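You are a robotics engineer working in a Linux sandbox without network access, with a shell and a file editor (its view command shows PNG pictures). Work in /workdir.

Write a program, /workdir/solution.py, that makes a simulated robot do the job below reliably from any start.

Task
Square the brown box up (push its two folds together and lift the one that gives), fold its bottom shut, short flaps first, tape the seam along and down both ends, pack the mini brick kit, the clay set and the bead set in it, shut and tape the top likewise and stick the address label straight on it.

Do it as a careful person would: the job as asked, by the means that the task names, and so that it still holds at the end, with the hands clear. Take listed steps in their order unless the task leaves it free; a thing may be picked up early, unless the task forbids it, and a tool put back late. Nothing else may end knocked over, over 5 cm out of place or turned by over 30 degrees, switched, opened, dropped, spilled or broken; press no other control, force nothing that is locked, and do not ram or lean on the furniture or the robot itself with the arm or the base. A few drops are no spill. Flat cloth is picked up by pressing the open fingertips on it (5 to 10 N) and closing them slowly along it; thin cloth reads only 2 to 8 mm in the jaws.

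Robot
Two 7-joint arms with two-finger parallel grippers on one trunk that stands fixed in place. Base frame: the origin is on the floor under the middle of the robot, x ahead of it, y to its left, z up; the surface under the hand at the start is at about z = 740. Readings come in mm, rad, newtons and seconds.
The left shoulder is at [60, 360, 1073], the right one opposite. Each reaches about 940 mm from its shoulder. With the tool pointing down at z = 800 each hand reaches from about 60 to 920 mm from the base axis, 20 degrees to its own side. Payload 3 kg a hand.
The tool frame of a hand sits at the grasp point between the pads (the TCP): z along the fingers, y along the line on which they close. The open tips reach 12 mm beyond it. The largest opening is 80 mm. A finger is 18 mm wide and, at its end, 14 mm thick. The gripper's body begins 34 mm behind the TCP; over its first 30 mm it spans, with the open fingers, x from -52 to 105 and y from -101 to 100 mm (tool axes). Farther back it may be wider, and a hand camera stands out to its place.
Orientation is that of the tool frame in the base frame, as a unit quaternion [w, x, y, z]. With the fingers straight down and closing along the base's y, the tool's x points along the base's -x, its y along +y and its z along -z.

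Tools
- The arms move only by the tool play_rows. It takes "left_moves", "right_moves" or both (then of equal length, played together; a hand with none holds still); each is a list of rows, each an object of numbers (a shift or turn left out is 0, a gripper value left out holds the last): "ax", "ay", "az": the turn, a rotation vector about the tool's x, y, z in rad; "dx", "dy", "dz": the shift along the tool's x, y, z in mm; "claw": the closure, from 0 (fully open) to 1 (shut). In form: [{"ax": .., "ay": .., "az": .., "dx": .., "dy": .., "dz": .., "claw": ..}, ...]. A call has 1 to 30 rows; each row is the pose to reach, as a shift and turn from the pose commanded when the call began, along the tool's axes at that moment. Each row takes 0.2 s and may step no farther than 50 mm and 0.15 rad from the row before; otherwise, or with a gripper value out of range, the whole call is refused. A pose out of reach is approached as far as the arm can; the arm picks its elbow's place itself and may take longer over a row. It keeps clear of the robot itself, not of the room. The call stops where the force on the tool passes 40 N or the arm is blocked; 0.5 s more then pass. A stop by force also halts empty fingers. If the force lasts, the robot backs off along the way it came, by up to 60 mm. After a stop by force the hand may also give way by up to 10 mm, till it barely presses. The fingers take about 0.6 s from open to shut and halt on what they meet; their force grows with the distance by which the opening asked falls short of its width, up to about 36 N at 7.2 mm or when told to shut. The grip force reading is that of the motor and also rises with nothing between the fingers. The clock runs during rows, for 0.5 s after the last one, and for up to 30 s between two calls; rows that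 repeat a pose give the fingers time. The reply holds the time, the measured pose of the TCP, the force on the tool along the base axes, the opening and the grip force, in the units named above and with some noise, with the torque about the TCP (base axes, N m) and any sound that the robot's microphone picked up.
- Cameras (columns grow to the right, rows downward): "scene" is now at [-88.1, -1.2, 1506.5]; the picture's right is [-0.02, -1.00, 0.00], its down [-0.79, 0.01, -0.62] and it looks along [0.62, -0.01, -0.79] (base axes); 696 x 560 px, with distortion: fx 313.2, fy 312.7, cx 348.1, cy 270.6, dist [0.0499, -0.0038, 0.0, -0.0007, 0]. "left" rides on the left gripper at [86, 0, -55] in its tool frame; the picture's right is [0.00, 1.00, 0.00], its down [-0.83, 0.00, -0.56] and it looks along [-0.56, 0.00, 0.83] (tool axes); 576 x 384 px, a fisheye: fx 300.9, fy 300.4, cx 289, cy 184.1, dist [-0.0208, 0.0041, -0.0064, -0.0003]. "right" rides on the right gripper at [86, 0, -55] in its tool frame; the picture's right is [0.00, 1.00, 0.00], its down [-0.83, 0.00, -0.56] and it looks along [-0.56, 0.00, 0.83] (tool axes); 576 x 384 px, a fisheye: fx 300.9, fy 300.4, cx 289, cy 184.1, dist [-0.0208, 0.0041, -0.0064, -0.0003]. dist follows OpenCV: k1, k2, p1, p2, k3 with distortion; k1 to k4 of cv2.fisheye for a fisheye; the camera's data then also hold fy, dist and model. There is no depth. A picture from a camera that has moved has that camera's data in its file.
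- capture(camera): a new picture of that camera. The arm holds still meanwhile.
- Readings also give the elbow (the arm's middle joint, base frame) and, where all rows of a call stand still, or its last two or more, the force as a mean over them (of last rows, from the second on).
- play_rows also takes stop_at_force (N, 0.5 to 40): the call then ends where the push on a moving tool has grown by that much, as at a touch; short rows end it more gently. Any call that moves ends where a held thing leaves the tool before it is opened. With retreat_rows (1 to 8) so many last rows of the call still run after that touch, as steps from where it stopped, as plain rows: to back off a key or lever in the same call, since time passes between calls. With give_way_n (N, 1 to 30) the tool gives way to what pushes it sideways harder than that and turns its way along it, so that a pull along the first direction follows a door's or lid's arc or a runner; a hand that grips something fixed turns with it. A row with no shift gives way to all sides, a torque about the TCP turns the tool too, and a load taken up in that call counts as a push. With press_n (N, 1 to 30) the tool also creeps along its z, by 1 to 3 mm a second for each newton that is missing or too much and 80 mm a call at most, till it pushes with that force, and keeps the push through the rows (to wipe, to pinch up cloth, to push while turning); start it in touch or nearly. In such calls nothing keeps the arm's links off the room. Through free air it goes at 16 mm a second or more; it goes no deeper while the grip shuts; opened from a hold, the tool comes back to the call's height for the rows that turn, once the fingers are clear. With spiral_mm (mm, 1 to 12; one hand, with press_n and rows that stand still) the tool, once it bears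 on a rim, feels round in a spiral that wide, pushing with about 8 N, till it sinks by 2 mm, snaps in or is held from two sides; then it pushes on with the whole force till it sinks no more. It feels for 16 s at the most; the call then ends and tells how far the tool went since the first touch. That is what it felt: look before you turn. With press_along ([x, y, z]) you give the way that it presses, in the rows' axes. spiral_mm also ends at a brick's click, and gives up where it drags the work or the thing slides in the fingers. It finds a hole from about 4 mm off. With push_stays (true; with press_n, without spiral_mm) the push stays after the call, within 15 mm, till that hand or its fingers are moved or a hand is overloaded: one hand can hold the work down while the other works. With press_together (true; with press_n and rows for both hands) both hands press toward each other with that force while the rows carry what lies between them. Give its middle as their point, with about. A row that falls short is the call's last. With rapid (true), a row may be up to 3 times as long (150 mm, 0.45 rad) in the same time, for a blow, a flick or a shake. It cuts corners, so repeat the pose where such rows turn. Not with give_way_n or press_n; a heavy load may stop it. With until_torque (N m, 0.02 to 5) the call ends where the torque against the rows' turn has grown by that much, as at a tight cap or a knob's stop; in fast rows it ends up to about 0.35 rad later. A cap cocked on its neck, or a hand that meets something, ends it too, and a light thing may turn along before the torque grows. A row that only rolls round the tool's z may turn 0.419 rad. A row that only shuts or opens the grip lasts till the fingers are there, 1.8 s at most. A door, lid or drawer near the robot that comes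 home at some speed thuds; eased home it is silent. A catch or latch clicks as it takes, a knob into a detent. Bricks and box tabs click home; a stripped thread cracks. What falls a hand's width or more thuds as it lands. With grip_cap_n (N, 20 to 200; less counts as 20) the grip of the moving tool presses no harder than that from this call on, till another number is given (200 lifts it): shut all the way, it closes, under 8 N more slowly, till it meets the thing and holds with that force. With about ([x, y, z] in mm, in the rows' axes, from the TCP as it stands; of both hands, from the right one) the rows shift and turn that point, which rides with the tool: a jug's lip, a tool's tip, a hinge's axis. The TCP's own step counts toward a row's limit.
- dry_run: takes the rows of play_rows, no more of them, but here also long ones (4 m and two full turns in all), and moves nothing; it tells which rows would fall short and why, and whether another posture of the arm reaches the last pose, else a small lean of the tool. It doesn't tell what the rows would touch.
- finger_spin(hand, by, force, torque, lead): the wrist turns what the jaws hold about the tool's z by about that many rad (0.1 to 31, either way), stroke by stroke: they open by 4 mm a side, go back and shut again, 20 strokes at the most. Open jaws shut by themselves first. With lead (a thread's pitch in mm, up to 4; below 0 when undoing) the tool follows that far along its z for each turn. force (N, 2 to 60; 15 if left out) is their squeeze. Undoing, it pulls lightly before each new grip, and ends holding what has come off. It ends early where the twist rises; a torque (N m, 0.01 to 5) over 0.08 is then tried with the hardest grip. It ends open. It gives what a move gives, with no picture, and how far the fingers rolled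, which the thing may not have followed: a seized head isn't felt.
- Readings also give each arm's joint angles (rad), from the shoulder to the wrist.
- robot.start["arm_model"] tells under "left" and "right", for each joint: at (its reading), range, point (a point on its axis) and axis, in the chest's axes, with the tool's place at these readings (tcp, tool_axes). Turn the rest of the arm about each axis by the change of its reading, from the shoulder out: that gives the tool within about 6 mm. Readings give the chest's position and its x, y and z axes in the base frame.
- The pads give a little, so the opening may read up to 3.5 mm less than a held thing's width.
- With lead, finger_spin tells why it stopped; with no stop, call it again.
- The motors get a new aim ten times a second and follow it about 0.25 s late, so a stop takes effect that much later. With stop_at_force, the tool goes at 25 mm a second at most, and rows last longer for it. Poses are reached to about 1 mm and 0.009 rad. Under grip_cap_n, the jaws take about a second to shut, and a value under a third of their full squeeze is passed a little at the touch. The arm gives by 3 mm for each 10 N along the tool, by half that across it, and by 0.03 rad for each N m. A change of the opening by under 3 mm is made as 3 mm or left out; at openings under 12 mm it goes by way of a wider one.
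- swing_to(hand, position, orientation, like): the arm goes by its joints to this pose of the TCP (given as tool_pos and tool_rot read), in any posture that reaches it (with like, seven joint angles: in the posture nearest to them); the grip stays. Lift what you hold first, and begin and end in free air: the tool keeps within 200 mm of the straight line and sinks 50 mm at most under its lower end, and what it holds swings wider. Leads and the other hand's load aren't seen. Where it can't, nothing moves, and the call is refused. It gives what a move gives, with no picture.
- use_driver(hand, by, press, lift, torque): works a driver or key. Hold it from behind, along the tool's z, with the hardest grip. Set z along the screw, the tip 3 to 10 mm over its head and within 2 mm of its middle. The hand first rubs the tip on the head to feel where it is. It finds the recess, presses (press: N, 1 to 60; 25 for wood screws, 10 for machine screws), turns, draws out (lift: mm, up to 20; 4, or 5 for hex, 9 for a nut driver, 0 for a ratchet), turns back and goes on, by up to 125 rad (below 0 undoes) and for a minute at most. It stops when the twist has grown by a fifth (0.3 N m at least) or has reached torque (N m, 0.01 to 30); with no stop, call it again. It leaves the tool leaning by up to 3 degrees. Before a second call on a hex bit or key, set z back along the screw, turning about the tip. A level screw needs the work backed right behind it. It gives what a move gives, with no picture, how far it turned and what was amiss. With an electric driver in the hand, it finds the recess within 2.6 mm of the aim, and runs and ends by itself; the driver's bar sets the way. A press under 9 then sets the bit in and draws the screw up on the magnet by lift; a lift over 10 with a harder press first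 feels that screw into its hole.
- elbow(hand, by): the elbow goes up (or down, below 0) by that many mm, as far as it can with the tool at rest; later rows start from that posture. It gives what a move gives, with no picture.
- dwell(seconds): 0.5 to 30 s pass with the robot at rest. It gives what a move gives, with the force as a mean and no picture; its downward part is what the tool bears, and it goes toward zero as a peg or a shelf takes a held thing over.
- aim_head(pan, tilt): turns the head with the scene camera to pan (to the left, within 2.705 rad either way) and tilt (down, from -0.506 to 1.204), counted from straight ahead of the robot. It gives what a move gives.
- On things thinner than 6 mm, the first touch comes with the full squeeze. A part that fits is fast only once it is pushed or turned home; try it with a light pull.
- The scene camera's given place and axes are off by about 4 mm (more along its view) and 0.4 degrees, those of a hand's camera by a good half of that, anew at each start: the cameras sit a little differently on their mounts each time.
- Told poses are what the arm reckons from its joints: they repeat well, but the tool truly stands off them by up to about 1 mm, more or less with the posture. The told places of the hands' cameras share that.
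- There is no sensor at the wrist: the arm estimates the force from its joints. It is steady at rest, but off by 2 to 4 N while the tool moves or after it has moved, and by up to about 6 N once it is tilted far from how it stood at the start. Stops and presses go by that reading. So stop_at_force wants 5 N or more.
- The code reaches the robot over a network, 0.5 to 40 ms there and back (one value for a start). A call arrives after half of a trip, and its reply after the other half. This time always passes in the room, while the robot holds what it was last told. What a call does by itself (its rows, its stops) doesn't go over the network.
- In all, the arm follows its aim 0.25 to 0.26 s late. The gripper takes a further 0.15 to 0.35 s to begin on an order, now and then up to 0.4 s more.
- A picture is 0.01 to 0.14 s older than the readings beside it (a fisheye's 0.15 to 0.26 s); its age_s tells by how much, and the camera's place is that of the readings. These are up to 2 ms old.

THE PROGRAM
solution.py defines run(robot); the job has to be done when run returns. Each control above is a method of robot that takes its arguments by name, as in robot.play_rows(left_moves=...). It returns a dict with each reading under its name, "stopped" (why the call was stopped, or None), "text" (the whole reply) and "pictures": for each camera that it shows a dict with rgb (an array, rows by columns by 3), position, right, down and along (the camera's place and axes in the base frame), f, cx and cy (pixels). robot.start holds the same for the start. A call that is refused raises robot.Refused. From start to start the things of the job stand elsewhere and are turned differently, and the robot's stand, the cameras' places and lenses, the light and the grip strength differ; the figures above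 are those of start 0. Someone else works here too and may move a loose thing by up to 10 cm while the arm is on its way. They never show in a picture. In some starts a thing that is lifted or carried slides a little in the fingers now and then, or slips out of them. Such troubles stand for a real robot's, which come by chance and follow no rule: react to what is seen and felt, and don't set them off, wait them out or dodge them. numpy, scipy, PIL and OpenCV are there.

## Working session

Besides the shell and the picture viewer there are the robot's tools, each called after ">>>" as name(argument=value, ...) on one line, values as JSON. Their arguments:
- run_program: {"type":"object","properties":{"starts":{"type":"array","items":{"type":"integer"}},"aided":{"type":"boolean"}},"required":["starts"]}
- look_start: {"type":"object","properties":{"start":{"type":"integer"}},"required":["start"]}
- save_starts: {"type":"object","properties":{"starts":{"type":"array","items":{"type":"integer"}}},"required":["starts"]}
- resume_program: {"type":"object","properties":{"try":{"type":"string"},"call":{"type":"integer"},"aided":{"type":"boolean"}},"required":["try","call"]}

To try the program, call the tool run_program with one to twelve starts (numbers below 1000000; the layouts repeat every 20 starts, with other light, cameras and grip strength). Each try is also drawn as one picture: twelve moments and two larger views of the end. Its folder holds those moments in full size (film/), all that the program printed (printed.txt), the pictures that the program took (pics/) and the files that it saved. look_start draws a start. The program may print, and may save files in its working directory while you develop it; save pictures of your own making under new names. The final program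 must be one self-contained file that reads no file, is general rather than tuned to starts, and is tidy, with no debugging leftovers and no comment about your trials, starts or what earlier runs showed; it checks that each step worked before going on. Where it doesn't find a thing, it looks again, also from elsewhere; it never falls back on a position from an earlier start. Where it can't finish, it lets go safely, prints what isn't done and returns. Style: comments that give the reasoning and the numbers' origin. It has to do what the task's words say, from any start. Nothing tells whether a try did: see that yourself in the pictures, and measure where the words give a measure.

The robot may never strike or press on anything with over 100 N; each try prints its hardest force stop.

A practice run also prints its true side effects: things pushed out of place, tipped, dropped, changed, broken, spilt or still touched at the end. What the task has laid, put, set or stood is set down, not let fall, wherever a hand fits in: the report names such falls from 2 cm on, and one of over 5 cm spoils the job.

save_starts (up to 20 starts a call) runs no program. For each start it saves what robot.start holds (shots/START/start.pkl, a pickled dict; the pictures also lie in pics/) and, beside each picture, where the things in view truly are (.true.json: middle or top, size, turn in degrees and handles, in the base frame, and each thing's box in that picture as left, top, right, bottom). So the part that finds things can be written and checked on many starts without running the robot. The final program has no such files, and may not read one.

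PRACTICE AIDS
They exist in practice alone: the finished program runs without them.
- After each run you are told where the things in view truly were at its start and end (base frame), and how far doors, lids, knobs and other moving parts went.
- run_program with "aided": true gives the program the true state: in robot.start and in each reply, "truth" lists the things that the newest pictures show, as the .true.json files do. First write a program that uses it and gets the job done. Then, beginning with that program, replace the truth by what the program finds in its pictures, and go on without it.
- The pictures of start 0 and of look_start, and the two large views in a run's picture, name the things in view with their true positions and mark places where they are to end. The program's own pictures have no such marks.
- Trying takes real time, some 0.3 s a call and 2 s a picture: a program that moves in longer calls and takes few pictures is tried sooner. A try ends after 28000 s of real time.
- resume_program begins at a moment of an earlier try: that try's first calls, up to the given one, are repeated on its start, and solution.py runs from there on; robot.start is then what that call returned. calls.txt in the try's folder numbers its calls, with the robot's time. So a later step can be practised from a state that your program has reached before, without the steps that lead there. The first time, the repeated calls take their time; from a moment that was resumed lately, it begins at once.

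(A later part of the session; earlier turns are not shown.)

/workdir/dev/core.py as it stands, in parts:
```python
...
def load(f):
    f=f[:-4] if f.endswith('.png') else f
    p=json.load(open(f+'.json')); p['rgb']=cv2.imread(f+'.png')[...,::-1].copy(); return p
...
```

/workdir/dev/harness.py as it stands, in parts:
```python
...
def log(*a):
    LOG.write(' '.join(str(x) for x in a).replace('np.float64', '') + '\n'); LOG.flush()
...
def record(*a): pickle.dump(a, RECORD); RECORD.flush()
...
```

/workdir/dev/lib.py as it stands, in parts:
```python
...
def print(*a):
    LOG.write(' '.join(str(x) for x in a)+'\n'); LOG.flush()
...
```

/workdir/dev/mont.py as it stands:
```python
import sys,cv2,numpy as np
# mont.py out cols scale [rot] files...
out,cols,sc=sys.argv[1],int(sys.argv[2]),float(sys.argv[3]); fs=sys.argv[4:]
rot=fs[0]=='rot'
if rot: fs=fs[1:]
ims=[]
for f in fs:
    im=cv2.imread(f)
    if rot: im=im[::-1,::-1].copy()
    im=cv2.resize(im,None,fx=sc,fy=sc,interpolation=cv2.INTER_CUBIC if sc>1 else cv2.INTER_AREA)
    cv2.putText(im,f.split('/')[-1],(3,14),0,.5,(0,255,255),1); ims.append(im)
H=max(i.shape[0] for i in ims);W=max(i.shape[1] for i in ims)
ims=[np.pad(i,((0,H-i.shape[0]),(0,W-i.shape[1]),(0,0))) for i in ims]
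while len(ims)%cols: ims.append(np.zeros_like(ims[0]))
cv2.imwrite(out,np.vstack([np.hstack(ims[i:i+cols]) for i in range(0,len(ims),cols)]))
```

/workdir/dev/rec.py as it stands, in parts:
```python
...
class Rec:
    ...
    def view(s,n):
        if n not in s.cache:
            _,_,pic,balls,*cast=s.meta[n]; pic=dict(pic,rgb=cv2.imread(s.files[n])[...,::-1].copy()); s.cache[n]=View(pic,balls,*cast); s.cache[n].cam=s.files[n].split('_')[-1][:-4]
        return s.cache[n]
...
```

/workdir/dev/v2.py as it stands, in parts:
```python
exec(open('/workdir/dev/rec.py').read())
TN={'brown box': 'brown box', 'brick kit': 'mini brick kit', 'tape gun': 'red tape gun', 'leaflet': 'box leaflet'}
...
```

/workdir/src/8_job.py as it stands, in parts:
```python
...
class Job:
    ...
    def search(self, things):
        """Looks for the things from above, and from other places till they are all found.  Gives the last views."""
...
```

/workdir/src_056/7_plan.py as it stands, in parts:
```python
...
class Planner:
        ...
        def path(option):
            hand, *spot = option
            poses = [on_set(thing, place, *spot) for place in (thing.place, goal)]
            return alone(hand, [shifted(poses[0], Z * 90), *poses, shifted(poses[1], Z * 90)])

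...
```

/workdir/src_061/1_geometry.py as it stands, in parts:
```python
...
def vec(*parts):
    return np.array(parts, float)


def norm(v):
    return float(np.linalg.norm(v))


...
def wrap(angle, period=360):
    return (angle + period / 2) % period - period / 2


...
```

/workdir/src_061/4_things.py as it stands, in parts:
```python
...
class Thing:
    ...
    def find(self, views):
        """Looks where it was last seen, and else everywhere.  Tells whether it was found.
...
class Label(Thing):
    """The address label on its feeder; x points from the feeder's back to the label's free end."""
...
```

View /tmp/m.png

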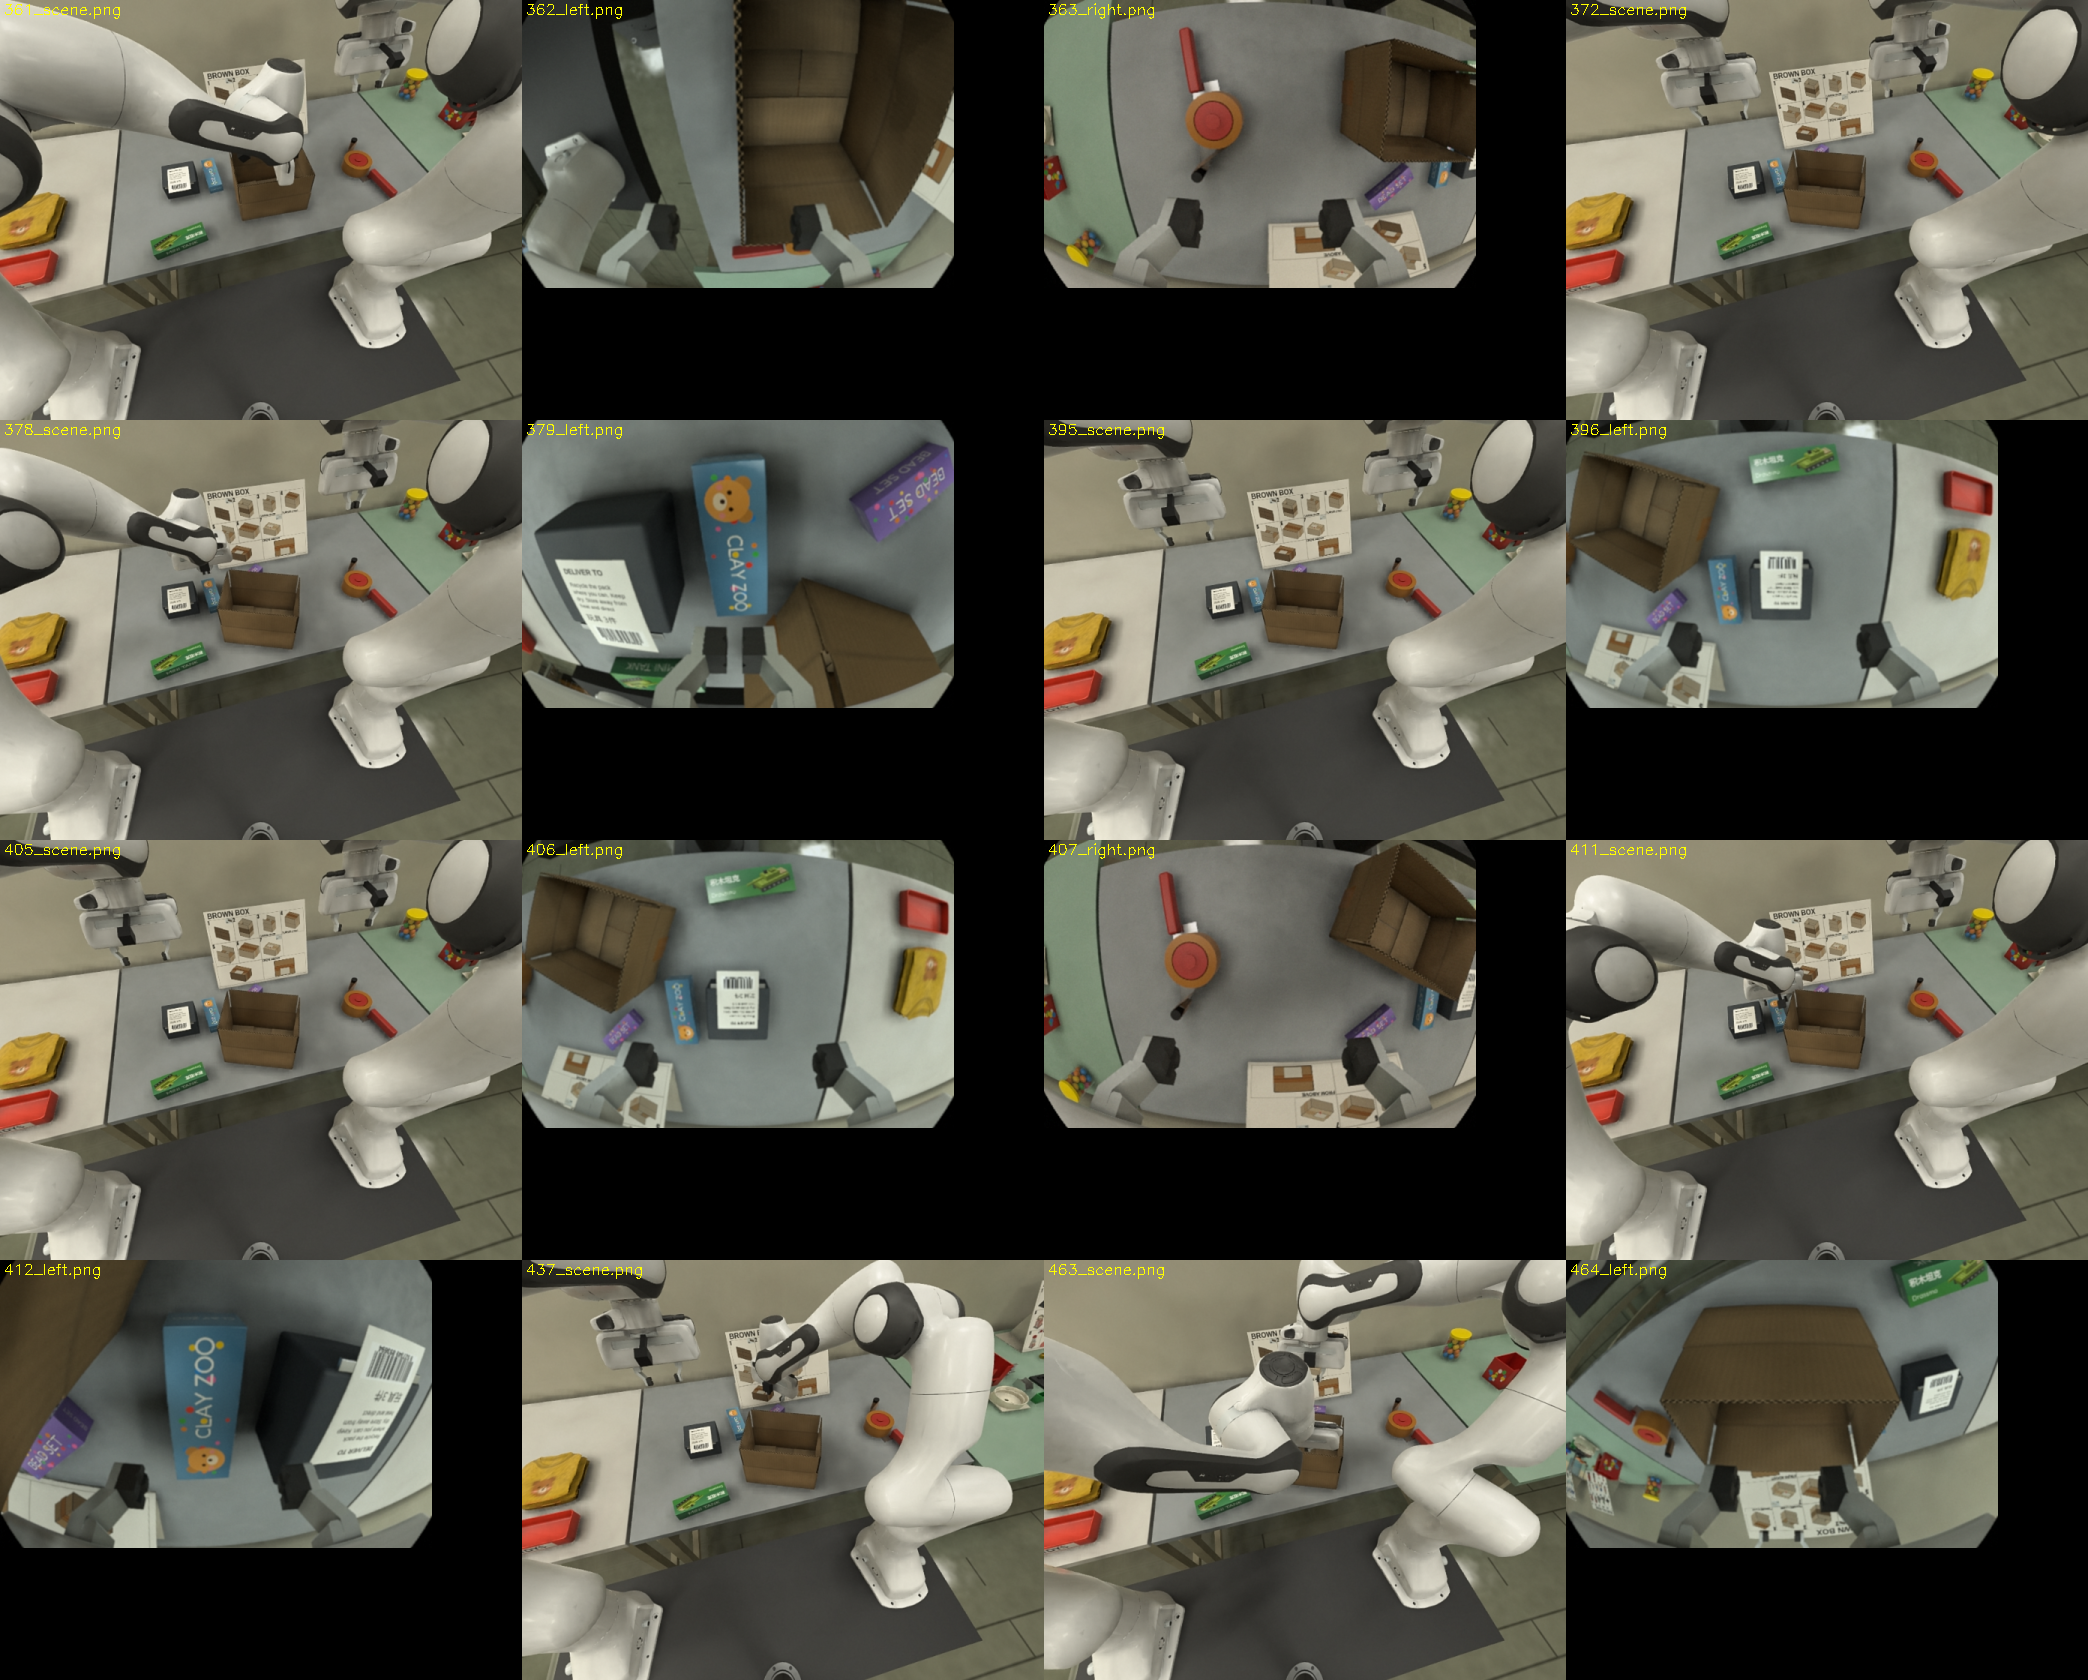

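```bash
cd /workdir; A=runs/061_start100/pics; B=runs/061_start101/pics; C=runs/061_start102/pics; ls $A/*.png | xargs -n1 basename | awk -F_ '$1>555 && $1<640' | sed 's/.png//' | tr '\n' ' '; echo;  ls $B/*.png | xargs -n1 basename | awk -F_ '$1>555 && $1<620' | sed 's/.png//' | tr '\n' ' '; echo; ls $C/*.png | xargs -n1 basename | awk -F_ '$1>555 && $1<660' | sed 's/.png//' | tr '\n' ' '; python dev/mont.py /tmp/m.png 4 0.7 $A/558_right.png $A/566_right.png $B/482_right.png $B/490_right.png $B/500_right.png $B/543_right.png $C/490_right.png $C/498_right.png $C/508_right.png $C/548_right.png 2>&1 | tail -1
```

```text
556_right 558_right 566_right 574_scene 575_left 576_right 579_scene 580_left 581_right 584_scene 585_left 586_right 589_scene 590_left 591_right 597_scene 598_right 600_right 605_scene 606_right 618_right 622_scene 623_left 624_right 628_scene 629_left 630_right 638_scene 639_left 
557_scene 558_right 560_right 565_scene 566_right 579_right 583_scene 584_left 585_right 591_scene 592_left 593_right 601_scene 602_left 603_right 611_scene 612_left 613_right 
558_scene 559_right 561_right 569_right 577_scene 578_left 579_right 582_scene 583_left 584_right 587_scene 588_left 589_right 592_scene 593_left 594_right 598_scene 599_right 604_scene 605_right 607_right 612_scene 613_right 626_right 630_scene 631_left 632_right 638_scene 639_left 640_right 648_scene 649_left 650_right 659_scene 
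```

View /tmp/m.png

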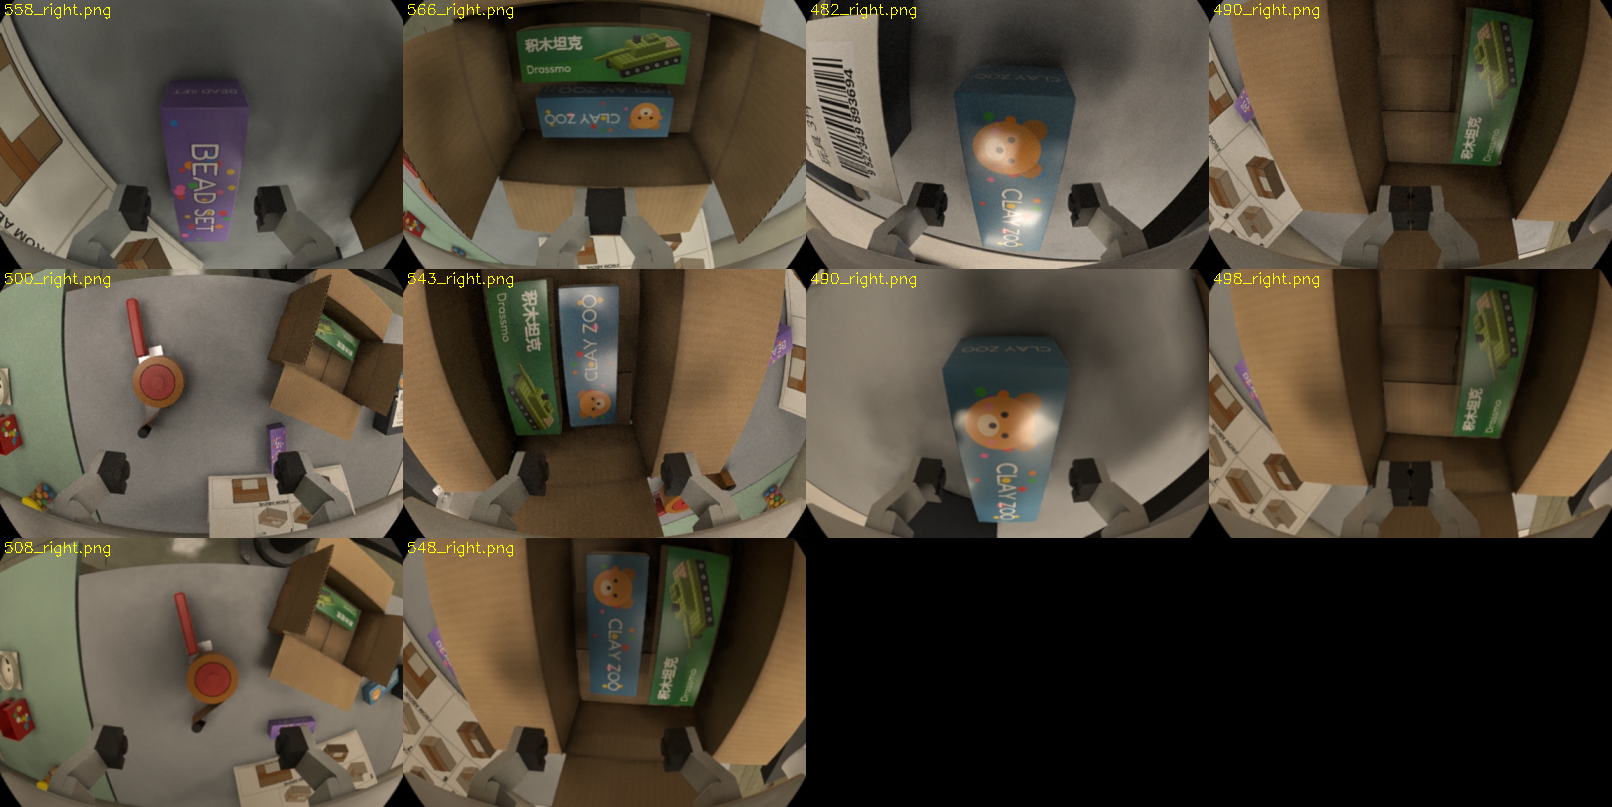

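```bash
cd /workdir; python - <<'E'
import glob,os,re,json
from PIL import Image, ImageDraw
W=Image.new('RGB',(432*4,288*6))
for i,s in enumerate(range(100,112)):
    fs=sorted(glob.glob(f'runs/061_start{s}/pics/*.png'))
    names=[os.path.basename(f)[:-4] for f in fs]
    nums=[int(n.split('_')[0]) for n in names]
    # last single hand picture with the hand low over the box, before the top's flaps
    singles=[k for k in range(1,len(fs)-1) if nums[k]-nums[k-1]>=10 and nums[k]-nums[k-1]<=16 and 'scene' not in names[k] and nums[k+1]-nums[k]>=3 and nums[k-1]-nums[k-2]==1 and 'scene' in names[k-2]]
    for j,f in enumerate((fs[singles[-1]],fs[-2])):
        im=Image.open(f).resize((432,288)); ImageDraw.Draw(im).text((4,4),f'{s} {os.path.basename(f)}',fill='yellow')
        W.paste(im,(432*((i%2)*2+j),288*(i//2)))
W.save('/tmp/m.png')
E
```

```text
(no output)
```

View /tmp/m.png

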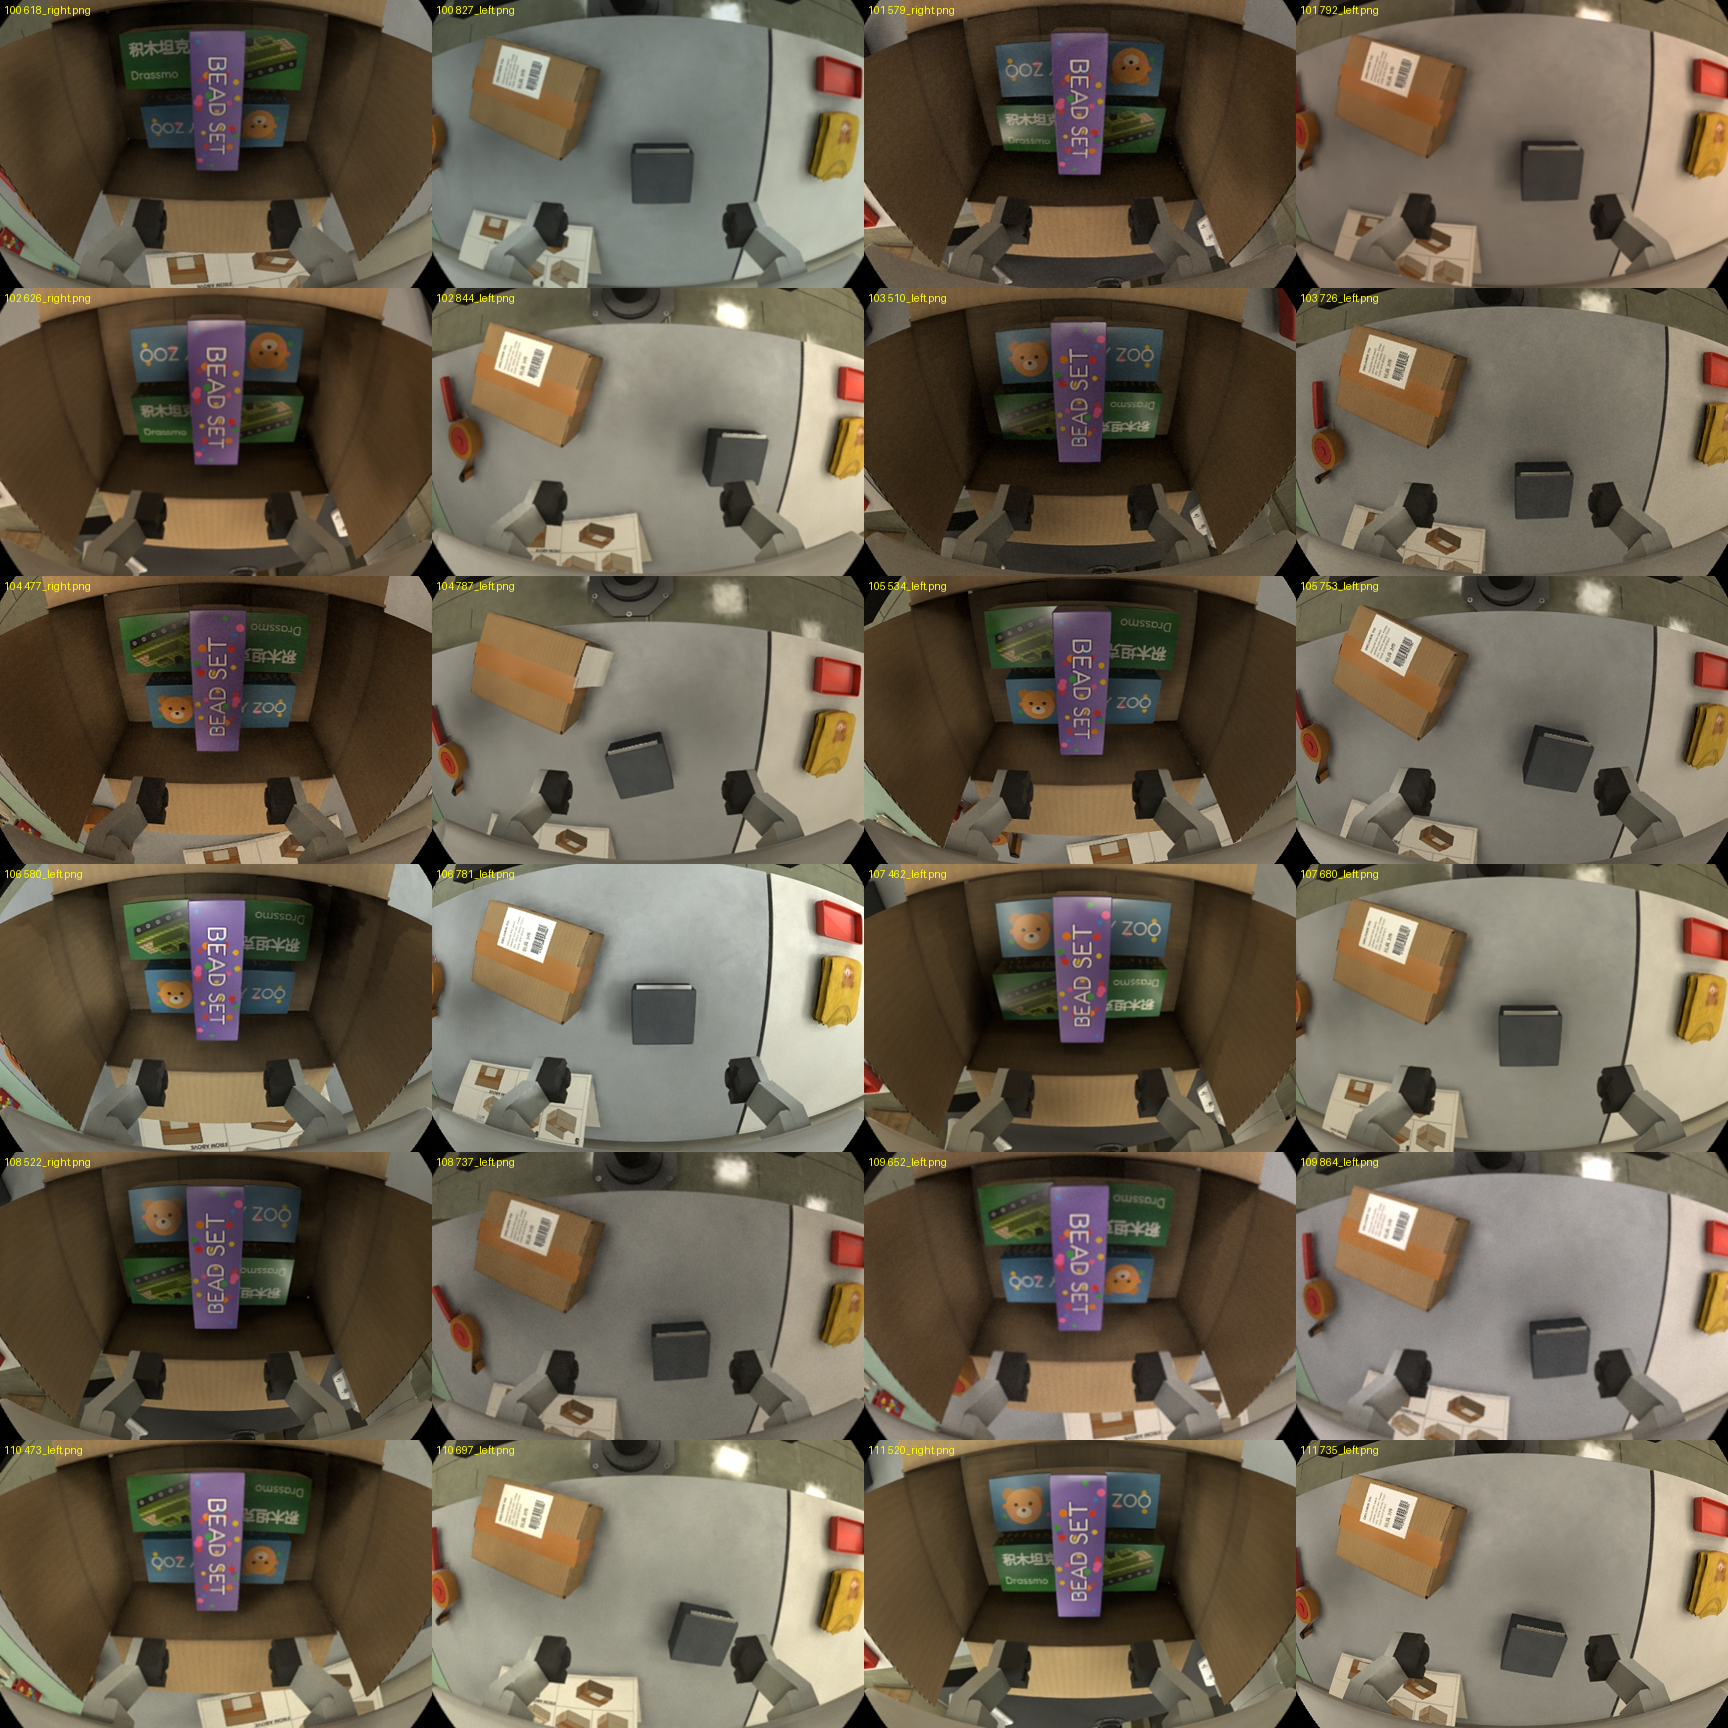

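```bash
cd /workdir; cat > dev/labelpos.py <<'E'
import pickle,glob,sys,numpy as np
for d in sorted(sum((glob.glob(f'/workdir/runs/{r}_start*') for r in sys.argv[1:]),[])):
    try: f=open(d+'/record.pkl','rb')
    except: continue
    T=None
    while True:
        try: a=pickle.load(f)
        except EOFError: break
        if a[0]=='find' and a[1]=='address label': T=a[-1]
    if not T or 'address label' not in T: continue
    a,b=np.array(T['brown box']['centre']),np.array(T['brown box back wall']['centre'])
    c=(a+b)/2; v=(a-b)/np.linalg.norm(a-b); v*=np.sign(v[0]); u=np.array([-v[1],v[0],0]); l=np.array(T['address label']['centre'])-c
    print(d[-12:],'along %.0f across %.1f up %.0f'%(l@u,l@v,l[2]),'turn',(T['address label']['yaw']-T['brown box']['yaw']+45)%90-45, 'walls apart %.0f'%np.linalg.norm(a-b))
E
python dev/labelpos.py 057 058 060; grep -n "HALF_WIDE\b.*=\|LABEL_WIDTH.*=" src/*.py | head; python dev/mont.py /tmp/m.png 2 1.5 runs/061_start109/pics/864_left.png runs/061_start109/pics/865_right.png
```

```text
/057_start46 along -11 across -47.5 up 53 turn 1.0 walls apart 173
/057_start51 along -2 across -46.8 up 53 turn 0.0 walls apart 174
/057_start54 along -9 across -39.4 up 53 turn 0.0 walls apart 173
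/057_start60 along 1 across -40.6 up 53 turn 0.0 walls apart 174
/057_start61 along -12 across -47.9 up 53 turn 1.0 walls apart 174
/057_start62 along -2 across -43.8 up 53 turn 0.0 walls apart 174
/057_start63 along -5 across -46.6 up 53 turn 0.0 walls apart 174
/057_start64 along -3 across -41.8 up 53 turn 2.0 walls apart 174
/057_start65 along -3 across -41.7 up 53 turn 0.0 walls apart 173
/057_start66 along -6 across -42.7 up 53 turn 0.0 walls apart 174
/057_start67 along -7 across -41.4 up 53 turn 0.0 walls apart 173
/057_start68 along -5 across -40.3 up 53 turn 0.0 walls apart 174
/058_start60 along -3 across -38.7 up 53 turn 0.0 walls apart 174
/058_start69 along -4 across -41.8 up 53 turn 1.0 walls apart 174
/058_start70 along -9 across -37.4 up 55 turn -1.0 walls apart 174
/058_start71 along -11 across -41.9 up 53 turn 0.0 walls apart 173
/058_start72 along -131 across 388.3 up 68 turn 34.0 walls apart 170
/058_start73 along -6 across -48.0 up 53 turn 0.0 walls apart 173
/058_start74 along 245 across -256.7 up 68 turn -23.0 walls apart 171
/058_start75 along -0 across -44.8 up 53 turn 1.0 walls apart 173
/058_start76 along -196 across 297.1 up 68 turn 26.0 walls apart 169
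/058_start77 along -14 across -46.6 up 53 turn 1.0 walls apart 174
/058_start78 along 59 across -318.8 up 68 turn -18.0 walls apart 170
/058_start79 along -1 across -35.9 up 53 turn 0.0 walls apart 173
/060_start72 along -14 across -50.2 up 53 turn 0.0 walls apart 174
/060_start74 along -1 across -42.2 up 53 turn 0.0 walls apart 173
/060_start76 along 3 across -34.6 up 53 turn 1.0 walls apart 173
/060_start78 along -9 across -38.3 up 53 turn 0.0 walls apart 174
/060_start80 along -3 across -44.0 up 53 turn 0.0 walls apart 174
/060_start81 along -2 across -39.7 up 53 turn 1.0 walls apart 174
/060_start82 along -1 across -37.8 up 53 turn 0.0 walls apart 173
/060_start83 along 1 across -44.4 up 53 turn 0.0 walls apart 174
/060_start84 along 5 across -56.6 up 53 turn 6.0 walls apart 173
/060_start85 along -6 across -42.8 up 53 turn 1.0 walls apart 174
/060_start86 along -12 across -48.7 up 53 turn 0.0 walls apart 175
/060_start87 along -2 across -39.9 up 53 turn 0.0 walls apart 174
src/4_things.py:4:LABEL_LENGTH, LABEL_WIDTH, FEEDER_HEIGHT = 114, 76, 75
src/4_things.py:13:HALF_LONG, HALF_WIDE, HALF_HIGH, BOARD, FLAP = 123.5, 88.5, 52.75, 3.5, 86
```

View /tmp/m.png

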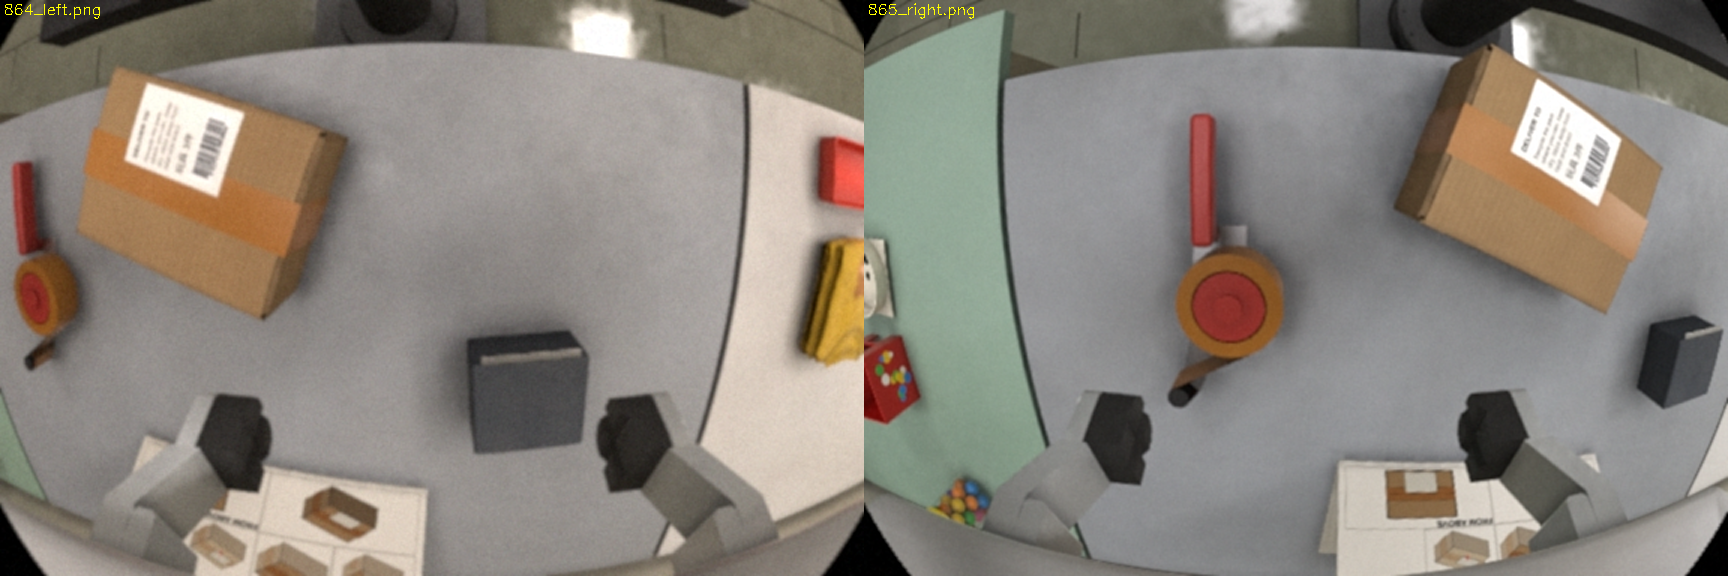

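```bash
cd /workdir; cat dev/rec.py; cat > dev/labelerr.py <<'E'
import re,glob,sys,numpy as np
rows=[]
for d in sorted(sum((glob.glob(f'/workdir/runs/{r}_start*') for r in sys.argv[1:]),[])):
    L=[l for l in open(d+'/log.txt') if 'find address label' in l and 'err' in l]
    E=[]
    for l in L:
        p=np.array(re.search(r': \[(.*?)\]',l).group(1).split(),float); e=np.array(re.search(r'err \[(.*?)\]',l).group(1).split(),float)
        a=np.radians(p[2]); E.append([e[0]*np.cos(a)+e[1]*np.sin(a), -e[0]*np.sin(a)+e[1]*np.cos(a), e[2]])
    if len(E)>=3:
        print(d[-12:], *[np.round(e,1) for e in E[:-1]]); rows.append([E[0],E[-2]])
r=np.array(rows); print('far',r[:,0].mean(0).round(1),r[:,0].std(0).round(1)); print('close',r[:,1].mean(0).round(1),r[:,1].std(0).round(1)); m=r.mean(1); print('mean',m.mean(0).round(1),m.std(0).round(1))
E
python dev/labelerr.py 057 058 060; sed -n 15,75p src/4_things.py
```

```text
exec(open('/workdir/dev/core.py').read())
H=open('/workdir/dev/harness.py').read(); exec(H[H.index('def freeze'):])
def records(run):
    f=open(f'/workdir/runs/{run}/record.pkl','rb'); out=[]
    while True:
        try: out.append(pickle.load(f))
        except EOFError: break
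    return out
class Rec:
    def __init__(s,run):
        s.run=run; s.R=records(run); s.meta={a[1]:a for a in s.R if a[0]=='view'}; s.cache={}
        files=sorted(glob.glob(f'/workdir/runs/{run}/pics/*.png'),key=lambda f:int(os.path.basename(f).split('_')[0]))
        s.files={}; ks=[k for k in s.meta]
        for k in ks:
            for f in files:
                if f not in s.files.values() and np.allclose(json.load(open(f[:-4]+'.json'))['position'],s.meta[k][2]['position'],atol=.06): s.files[k]=f; break
    def view(s,n):
        if n not in s.cache:
            _,_,pic,balls,*cast=s.meta[n]; pic=dict(pic,rgb=cv2.imread(s.files[n])[...,::-1].copy()); s.cache[n]=View(pic,balls,*cast); s.cache[n].cam=s.files[n].split('_')[-1][:-4]
        return s.cache[n]
def true_box(T):
    if 'brown box back wall' not in T: return None
    a,b=np.array(T['brown box']['centre']),np.array(T['brown box back wall']['centre']); c=(a+b)/2
    return vec(c[0],c[1],wrap(T['brown box']['yaw']-90,180)+90)
/057_start46 [ 1.3 -0.9 -0.1] [ 5.5 -2.3  0.1]
/057_start51 [ 3.6 -2.   0.3] [-2.8 -1.2  0.1]
/057_start54 [-1.2  0.8  0.3] [2.4 0.9 0.1]
/057_start60 [ 1.6 -1.6 -0.3] [-3.1  3.1 -0. ]
/057_start61 [ 2.6  1.5 -0.6] [ 4.8 -3.8  0.1]
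/057_start62 [ 3.  -2.8  0.6] [-2.   1.8  0. ]
/057_start63 [ 1.2  0.6 -0.2] [ 0.8 -0.6 -0.2]
/057_start64 [-2.5 -0.4  0.7] [-1.3 -0.6 -1.3]
/057_start65 [-2.9  3.  -0.2] [-1.2 -1.7 -0.1]
/057_start66 [1.2 5.4 1.2] [ 2.5 -0.5 -0.4]
/057_start67 [-1.   1.8 -0.3] [-0.1  0.3 -0.4]
/057_start68 [-0.7  3.7 -0.4] [ 0.1  3.6 -0.1]
/058_start60 [ 1.6 -2.  -0.2] [-3.6  3.9 -0.2]
/058_start69 [-0.8  3.2 -0.2] [ 0.4  1.4 -0.4]
/058_start70 [-3.9  2.2 -0.9] [ 1.8  2.9 -0.6]
/058_start71 [-1.3  1.5 -1. ] [ 2.1  1.4 -0.3]
/058_start73 [5.4 0.8 0.1] [ 1.2 -3.1  0.4]
/058_start75 [ 1.1 -2.   0.3] [-0.5 -1.7  0. ]
/058_start77 [3.4 6.9 0.7] [ 4.9 -1.1  0.8]
/058_start79 [ 0.1 -2.1  0.1] [-2.9  4.9  0.3]
/060_start72 [ 4.2  1.5 -0.2] [ 5.4 -7.1 -0.6]
/060_start74 [ 2.1  0.3 -0.1] [ 1.   1.1 -0.3]
/060_start76 [-1.  -0.3 -0.5] [-5.5  5.6 -0.4]
/060_start78 [-1.1  0.1  0.2] [ 3.1 -0.6  0.2]
/060_start80 [0.3 0.6 0. ] [0.3 0.6 0.1] [0.4 0.4 0.2] [0.4 0.9 0.4] [-1.2 -0.8 -0. ]
/060_start81 [ 0.2 -0.2  0.2] [-1.3  1.5  0.1]
/060_start82 [-0.3 -1.8  1. ] [0.  3.8 0.2]
/060_start83 [2.9 2.  0.1] [-1.1  0.2 -0.4]
/060_start84 [-0.4 -1.9  0.5] [-0.1 -1.7  1.4] [-0.  -1.2  0.5] [ 1.6 -9.8 -6.3] [-0.4  2.6 -0.7] [-0.8  2.2 -0.6]
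/060_start85 [ 0.9  1.  -0.4] [ 0.5 -1.7  0.3]
/060_start86 [3.1 3.4 1.1] [ 3.9 -4.1 -0.3]
/060_start87 [0.5 0.9 0. ] [-2.3  2.5 -0.4]
far [0.7 0.7 0.1] [2.1 2.2 0.5]
close [ 0.3  0.3 -0.1] [2.7 2.8 0.4]
mean [ 0.5  0.5 -0. ] [1.9 1.5 0.3]
FLAT_LONG, FLAT_WIDE = 205, 137   # half the outline of the box as it comes: two walls, of 240 and 170 mm inside
FLAT_ANGLE = 2.2                  # and the angle between its walls then
FLAT = brick((-FLAT_LONG, FLAT_LONG), (-FLAT_WIDE, FLAT_WIDE), (0, 2 * BOARD))
FLAT[:4, 2] += 170 * sind(FLAT_ANGLE)  # its right fold stands off the table


class Thing:
    """Something that lies on the table: `shape` is what shows in its colour, `body` what is in the way."""

    def __init__(self, name, colour, shape, body=None, place=None):
        self.name, self.colour, self.shape, self.body, self.place = name, colour, shape, body or shape, place

    def mask(self, view):
        return view.mask(self.colour)

    def masks(self, views, place):
        """Its colour in each view.  Print leaves holes in that, so a one-piece thing's patch is filled out."""
        masks = []
        for view in views:
            mask = self.mask(view)
            if len(self.shape) == 1:
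                expected = view.silhouette(placed(self.shape, place))
                size = 2 * round(math.sqrt(expected.sum()) / 8) + 3
                count, patches = cv2.connectedComponents(mask * cv2.dilate(expected, np.ones((size, size))))
                inside = np.bincount(patches[expected > 0], minlength=count)
                whole = np.bincount(patches.ravel(), minlength=count)
                own = ((inside > 0.4 * whole) & (whole > 0.01 * expected.sum()) & (np.arange(count) > 0))[patches]
                mask = np.zeros_like(mask)
                if own.any():
                    cv2.fillConvexPoly(mask, cv2.convexHull(cv2.findNonZero(own.astype(np.uint8))), 1)
            masks.append(mask)
        return masks

    def guesses(self, views):
        """Places where a patch of its colour has about its size.  Seen aslant, its height adds to that."""
        part = self.shape[0]
        size, middle = np.ptp(part, axis=0), part.mean(0)
        for view in views:
            for blob in view.blobs(self.mask(view), 5)[:5]:
                ground = view.at_height(blob[:, 0].astype(float), TABLE + middle[2])
                centre, sides, angle = cv2.minAreaRect(ground[:, :2].astype(np.float32))
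                along = angle + 90 * (sides[1] > sides[0])
                if 0.55 * size[0] < max(sides) < size[0] + size[2] + 45 and min(sides) < size[1] + size[2] + 45:
                    for yaw in (along, along + 180)[:len(self.shape)]:
                        yield (*(centre - (turn(Z, yaw) @ middle)[:2]), yaw)

    def find(self, views):
        """Looks where it was last seen, and else everywhere.  Tells whether it was found.

        It counts as found where about half its outline lies on edges and half of each part on its colour.
        """
        best, tried = (0.45, None), []
        for guess in itertools.chain([] if self.place is None else [self.place], self.guesses(views)):
            if any(norm(np.subtract(guess, other)) < 12 for other in tried):
                continue
            tried.append(guess)
            place = guess
            for reaches in ((24, 14, 10, 6), (6, 4, 4)):
                masks = self.masks(views, place)
                place, match, doubt = fit(views, masks, lambda x: placed(self.shape, x), place, (25, 25, 20), reaches)
            if match > best[0] and doubt.max() < 9 and all(cover(views, masks, [part]) > 0.5
```

```bash
cd /workdir; cat dev/core.py | head -20; cat > /tmp/lab4.py <<'E'
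exec(open('/workdir/dev/rec.py').read())
import sys
rows=[]
for d in sorted(sum((glob.glob(f'/workdir/runs/{r}_start*') for r in ('057','058','060')),[])):
    run=os.path.basename(d); R=Rec(run)
    idx=[i for i,a in enumerate(R.R) if a[0]=='find' and a[1]=='address label']
    close=[i for i in idx if len(R.R[i][3])==1]
    if not close: continue
    i=close[0]; ref=[a for a in R.R[:i] if a[0]=='refit'][-1]
    g=R.R[i][4]['address label']; true=vec(*g['centre'][:2],g['yaw']+270)
    L=Label(); L.place=R.R[i][2]; out=[]
    def err():
        e=L.place-true; a=np.radians(true[2]); return [e[0]*np.cos(a)+e[1]*np.sin(a), -e[0]*np.sin(a)+e[1]*np.cos(a), wrap(e[2],180)]
    out.append(err())
    ok=L.find([R.view(n) for n in ref[2]]); out.append(err())
    ok2=L.find([R.view(n) for n in R.R[i][3]]); out.append(err())
    print(run,ok,ok2,*[np.round(e,1) for e in out]); rows.append(out)
r=np.array(rows)
for n,m in (('survey',r[:,0]),('vantage',r[:,1]),('close',r[:,2]),('s+c',(r[:,0]+r[:,2])/2),('v+c',(r[:,1]+r[:,2])/2)): print(n,m.mean(0).round(1),m.std(0).round(1),np.abs(m).max(0).round(1))
E
python /tmp/lab4.py; cat /tmp/all_new.txt | cut -c1-200
```

```text
import glob,json,pickle,sys,os
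for f in sorted(glob.glob('/workdir/src/[1-9]_*.py')): exec(compile(open(f).read(),f,'exec'))
np.set_printoptions(suppress=True,precision=1,linewidth=200)
def load(f):
    f=f[:-4] if f.endswith('.png') else f
    p=json.load(open(f+'.json')); p['rgb']=cv2.imread(f+'.png')[...,::-1].copy(); return p
def truths(n):
    T={}
    for f in glob.glob(f'/workdir/shots/{n}/pics/*.true.json'):
        for t in json.load(open(f))['things']: T[t['name']]=t
    return T
def tile(ims,cols):
    H=max(i.shape[0] for i in ims);W=max(i.shape[1] for i in ims)
    ims=[np.pad(i,((0,H-i.shape[0]+2),(0,W-i.shape[1]+2),(0,0))) for i in ims]
    while len(ims)%cols: ims.append(np.zeros_like(ims[0]))
    return np.vstack([np.hstack(ims[i:i+cols]) for i in range(0,len(ims),cols)])
def show(view,shapes=(),mask=None):
    h=view.hsv.copy(); h[...,0]%=360; im=np.clip(cv2.cvtColor(h,cv2.COLOR_HSV2BGR)*130,0,255).astype(np.uint8); im[~view.valid]//=3
    if mask is not None:
        cv2.drawContours(im,cv2.findContours(mask.astype(np.uint8),cv2.RETR_LIST,cv2.CHAIN_APPROX_NONE)[0],-1,(255,255,0),1)
057_start46 True True [ 1.3 -0.9 -0.1] [1.4 2.  0.7] [ 5.3 -2.3  0. ]
057_start51 True True [ 3.7 -2.   0.3] [ 3.2 -2.3  0.4] [-3.4 -0.8  0.1]
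057_start54 True True [-1.1  0.8  0.3] [-0.8  2.3 -0.5] [1.7 1.  0.2]
057_start60 True True [ 1.6 -1.6 -0.3] [ 2.3 -0.5 -1.2] [-3.3  3.2 -0.2]
057_start61 True True [ 2.6  1.5 -0.6] [3.4 1.6 0. ] [ 4.3 -3.6  0. ]
057_start62 True True [ 3.  -2.8  0.6] [ 3.5 -3.8 -0.2] [-2.3  2.   0.1]
057_start63 True True [ 1.2  0.6 -0.2] [ 1.2  0.3 -0.1] [ 0.5 -0.5 -0.1]
057_start64 True True [-2.5 -0.4  0.7] [-2.6 -0.9  0.6] [-1.8  2.8  0.1]
057_start65 True True [-2.9  3.  -0.2] [-2.7  2.5 -0.2] [-1.6 -1.2  0.2]
057_start66 True True [1.1 5.4 1.2] [1.4 3.3 0.2] [2.2 0.6 0.1]
057_start67 True True [-1.   1.8 -0.3] [-0.3  1.  -0.3] [-0.5  0.6 -0.4]
057_start68 True True [-0.7  3.8 -0.4] [-0.2  3.8  0. ] [-0.4  3.8 -0.1]
058_start60 True True [ 1.6 -2.  -0.2] [ 2.5 -0.6  0. ] [-3.8  4.  -0.2]
058_start69 True True [-0.7  3.2 -0.2] [-0.4  2.2 -0.1] [ 0.3  1.7 -0.4]
058_start70 True True [-3.8  2.3 -0.9] [-3.   3.7 -0.9] [ 1.5  3.2 -0.6]
058_start71 True True [-1.3  1.5 -1. ] [1.  1.7 0.1] [ 1.9  1.7 -0.2]
058_start73 True True [5.4 0.8 0.1] [5.7 1.2 0.9] [ 1.  -2.9  0.5]
058_start75 True True [ 1.1 -2.   0.3] [ 1.3 -2.1  0.1] [-0.7 -1.6  0. ]
058_start77 True True [3.3 6.9 0.7] [3.8 6.6 0.8] [ 4.7 -1.   0.7]
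058_start79 True True [ 0.1 -2.1  0.1] [ 0.2 -1.2  0.4] [-3.6  5.2  0.3]
060_start72 True True [ 4.2  1.5 -0.2] [ 4.3  1.6 -0.3] [ 5.3 -5.7  0.1]
060_start74 True True [ 2.2  0.3 -0.1] [-2.  -0.7 -1.1] [0.8 1.8 0.2]
060_start76 True True [-1.1 -0.3 -0.5] [-0.2  2.2 -0.1] [-5.9  5.9 -0.3]
060_start78 True True [-1.   0.1  0.2] [-1.4  2.3  0.8] [ 3.  -0.4  0.2]
060_start80 True True [0.3 0.6 0. ] [ 0.  -1.  -0.3] [-2.6 -0.2 -0.1]
060_start81 True True [ 0.2 -0.2  0.2] [-0.5  0.1  0.5] [-1.6  1.7  0. ]
060_start82 True True [-0.3 -1.8  1. ] [-0.  -1.9  0.3] [-0.1  3.9  0.1]
060_start83 True True [2.9 2.  0.1] [ 3.4  1.2 -0.1] [-1.2  0.3 -0.5]
060_start84 True True [-0.4 -1.9  0.5] [-0.5 -1.8  0.7] [-1.  -3.9  0. ]
060_start85 True True [ 0.9  0.9 -0.4] [ 0.8 -0.6 -0.1] [ 0.3 -1.6  0.2]
060_start86 True True [3.  3.5 1.1] [3.5 1.1 0.8] [ 3.6 -2.6  0.2]
060_start87 True True [0.5 0.9 0. ] [ 0.   0.5 -0.2] [-2.5  2.5 -0.3]
survey [0.7 0.7 0.1] [2.1 2.3 0.5] [5.4 6.9 1.2]
vantage [0.9 0.7 0.1] [2.2 2.1 0.5] [5.7 6.6 1.2]
close [-0.   0.6  0. ] [2.8 2.7 0.3] [5.9 5.9 0.7]
s+c [0.4 0.7 0. ] [1.9 1.6 0.4] [4.7 3.8 0.7]
v+c [0.4 0.7 0. ] [1.9 1.7 0.4] [4.8 4.  0.7]
```

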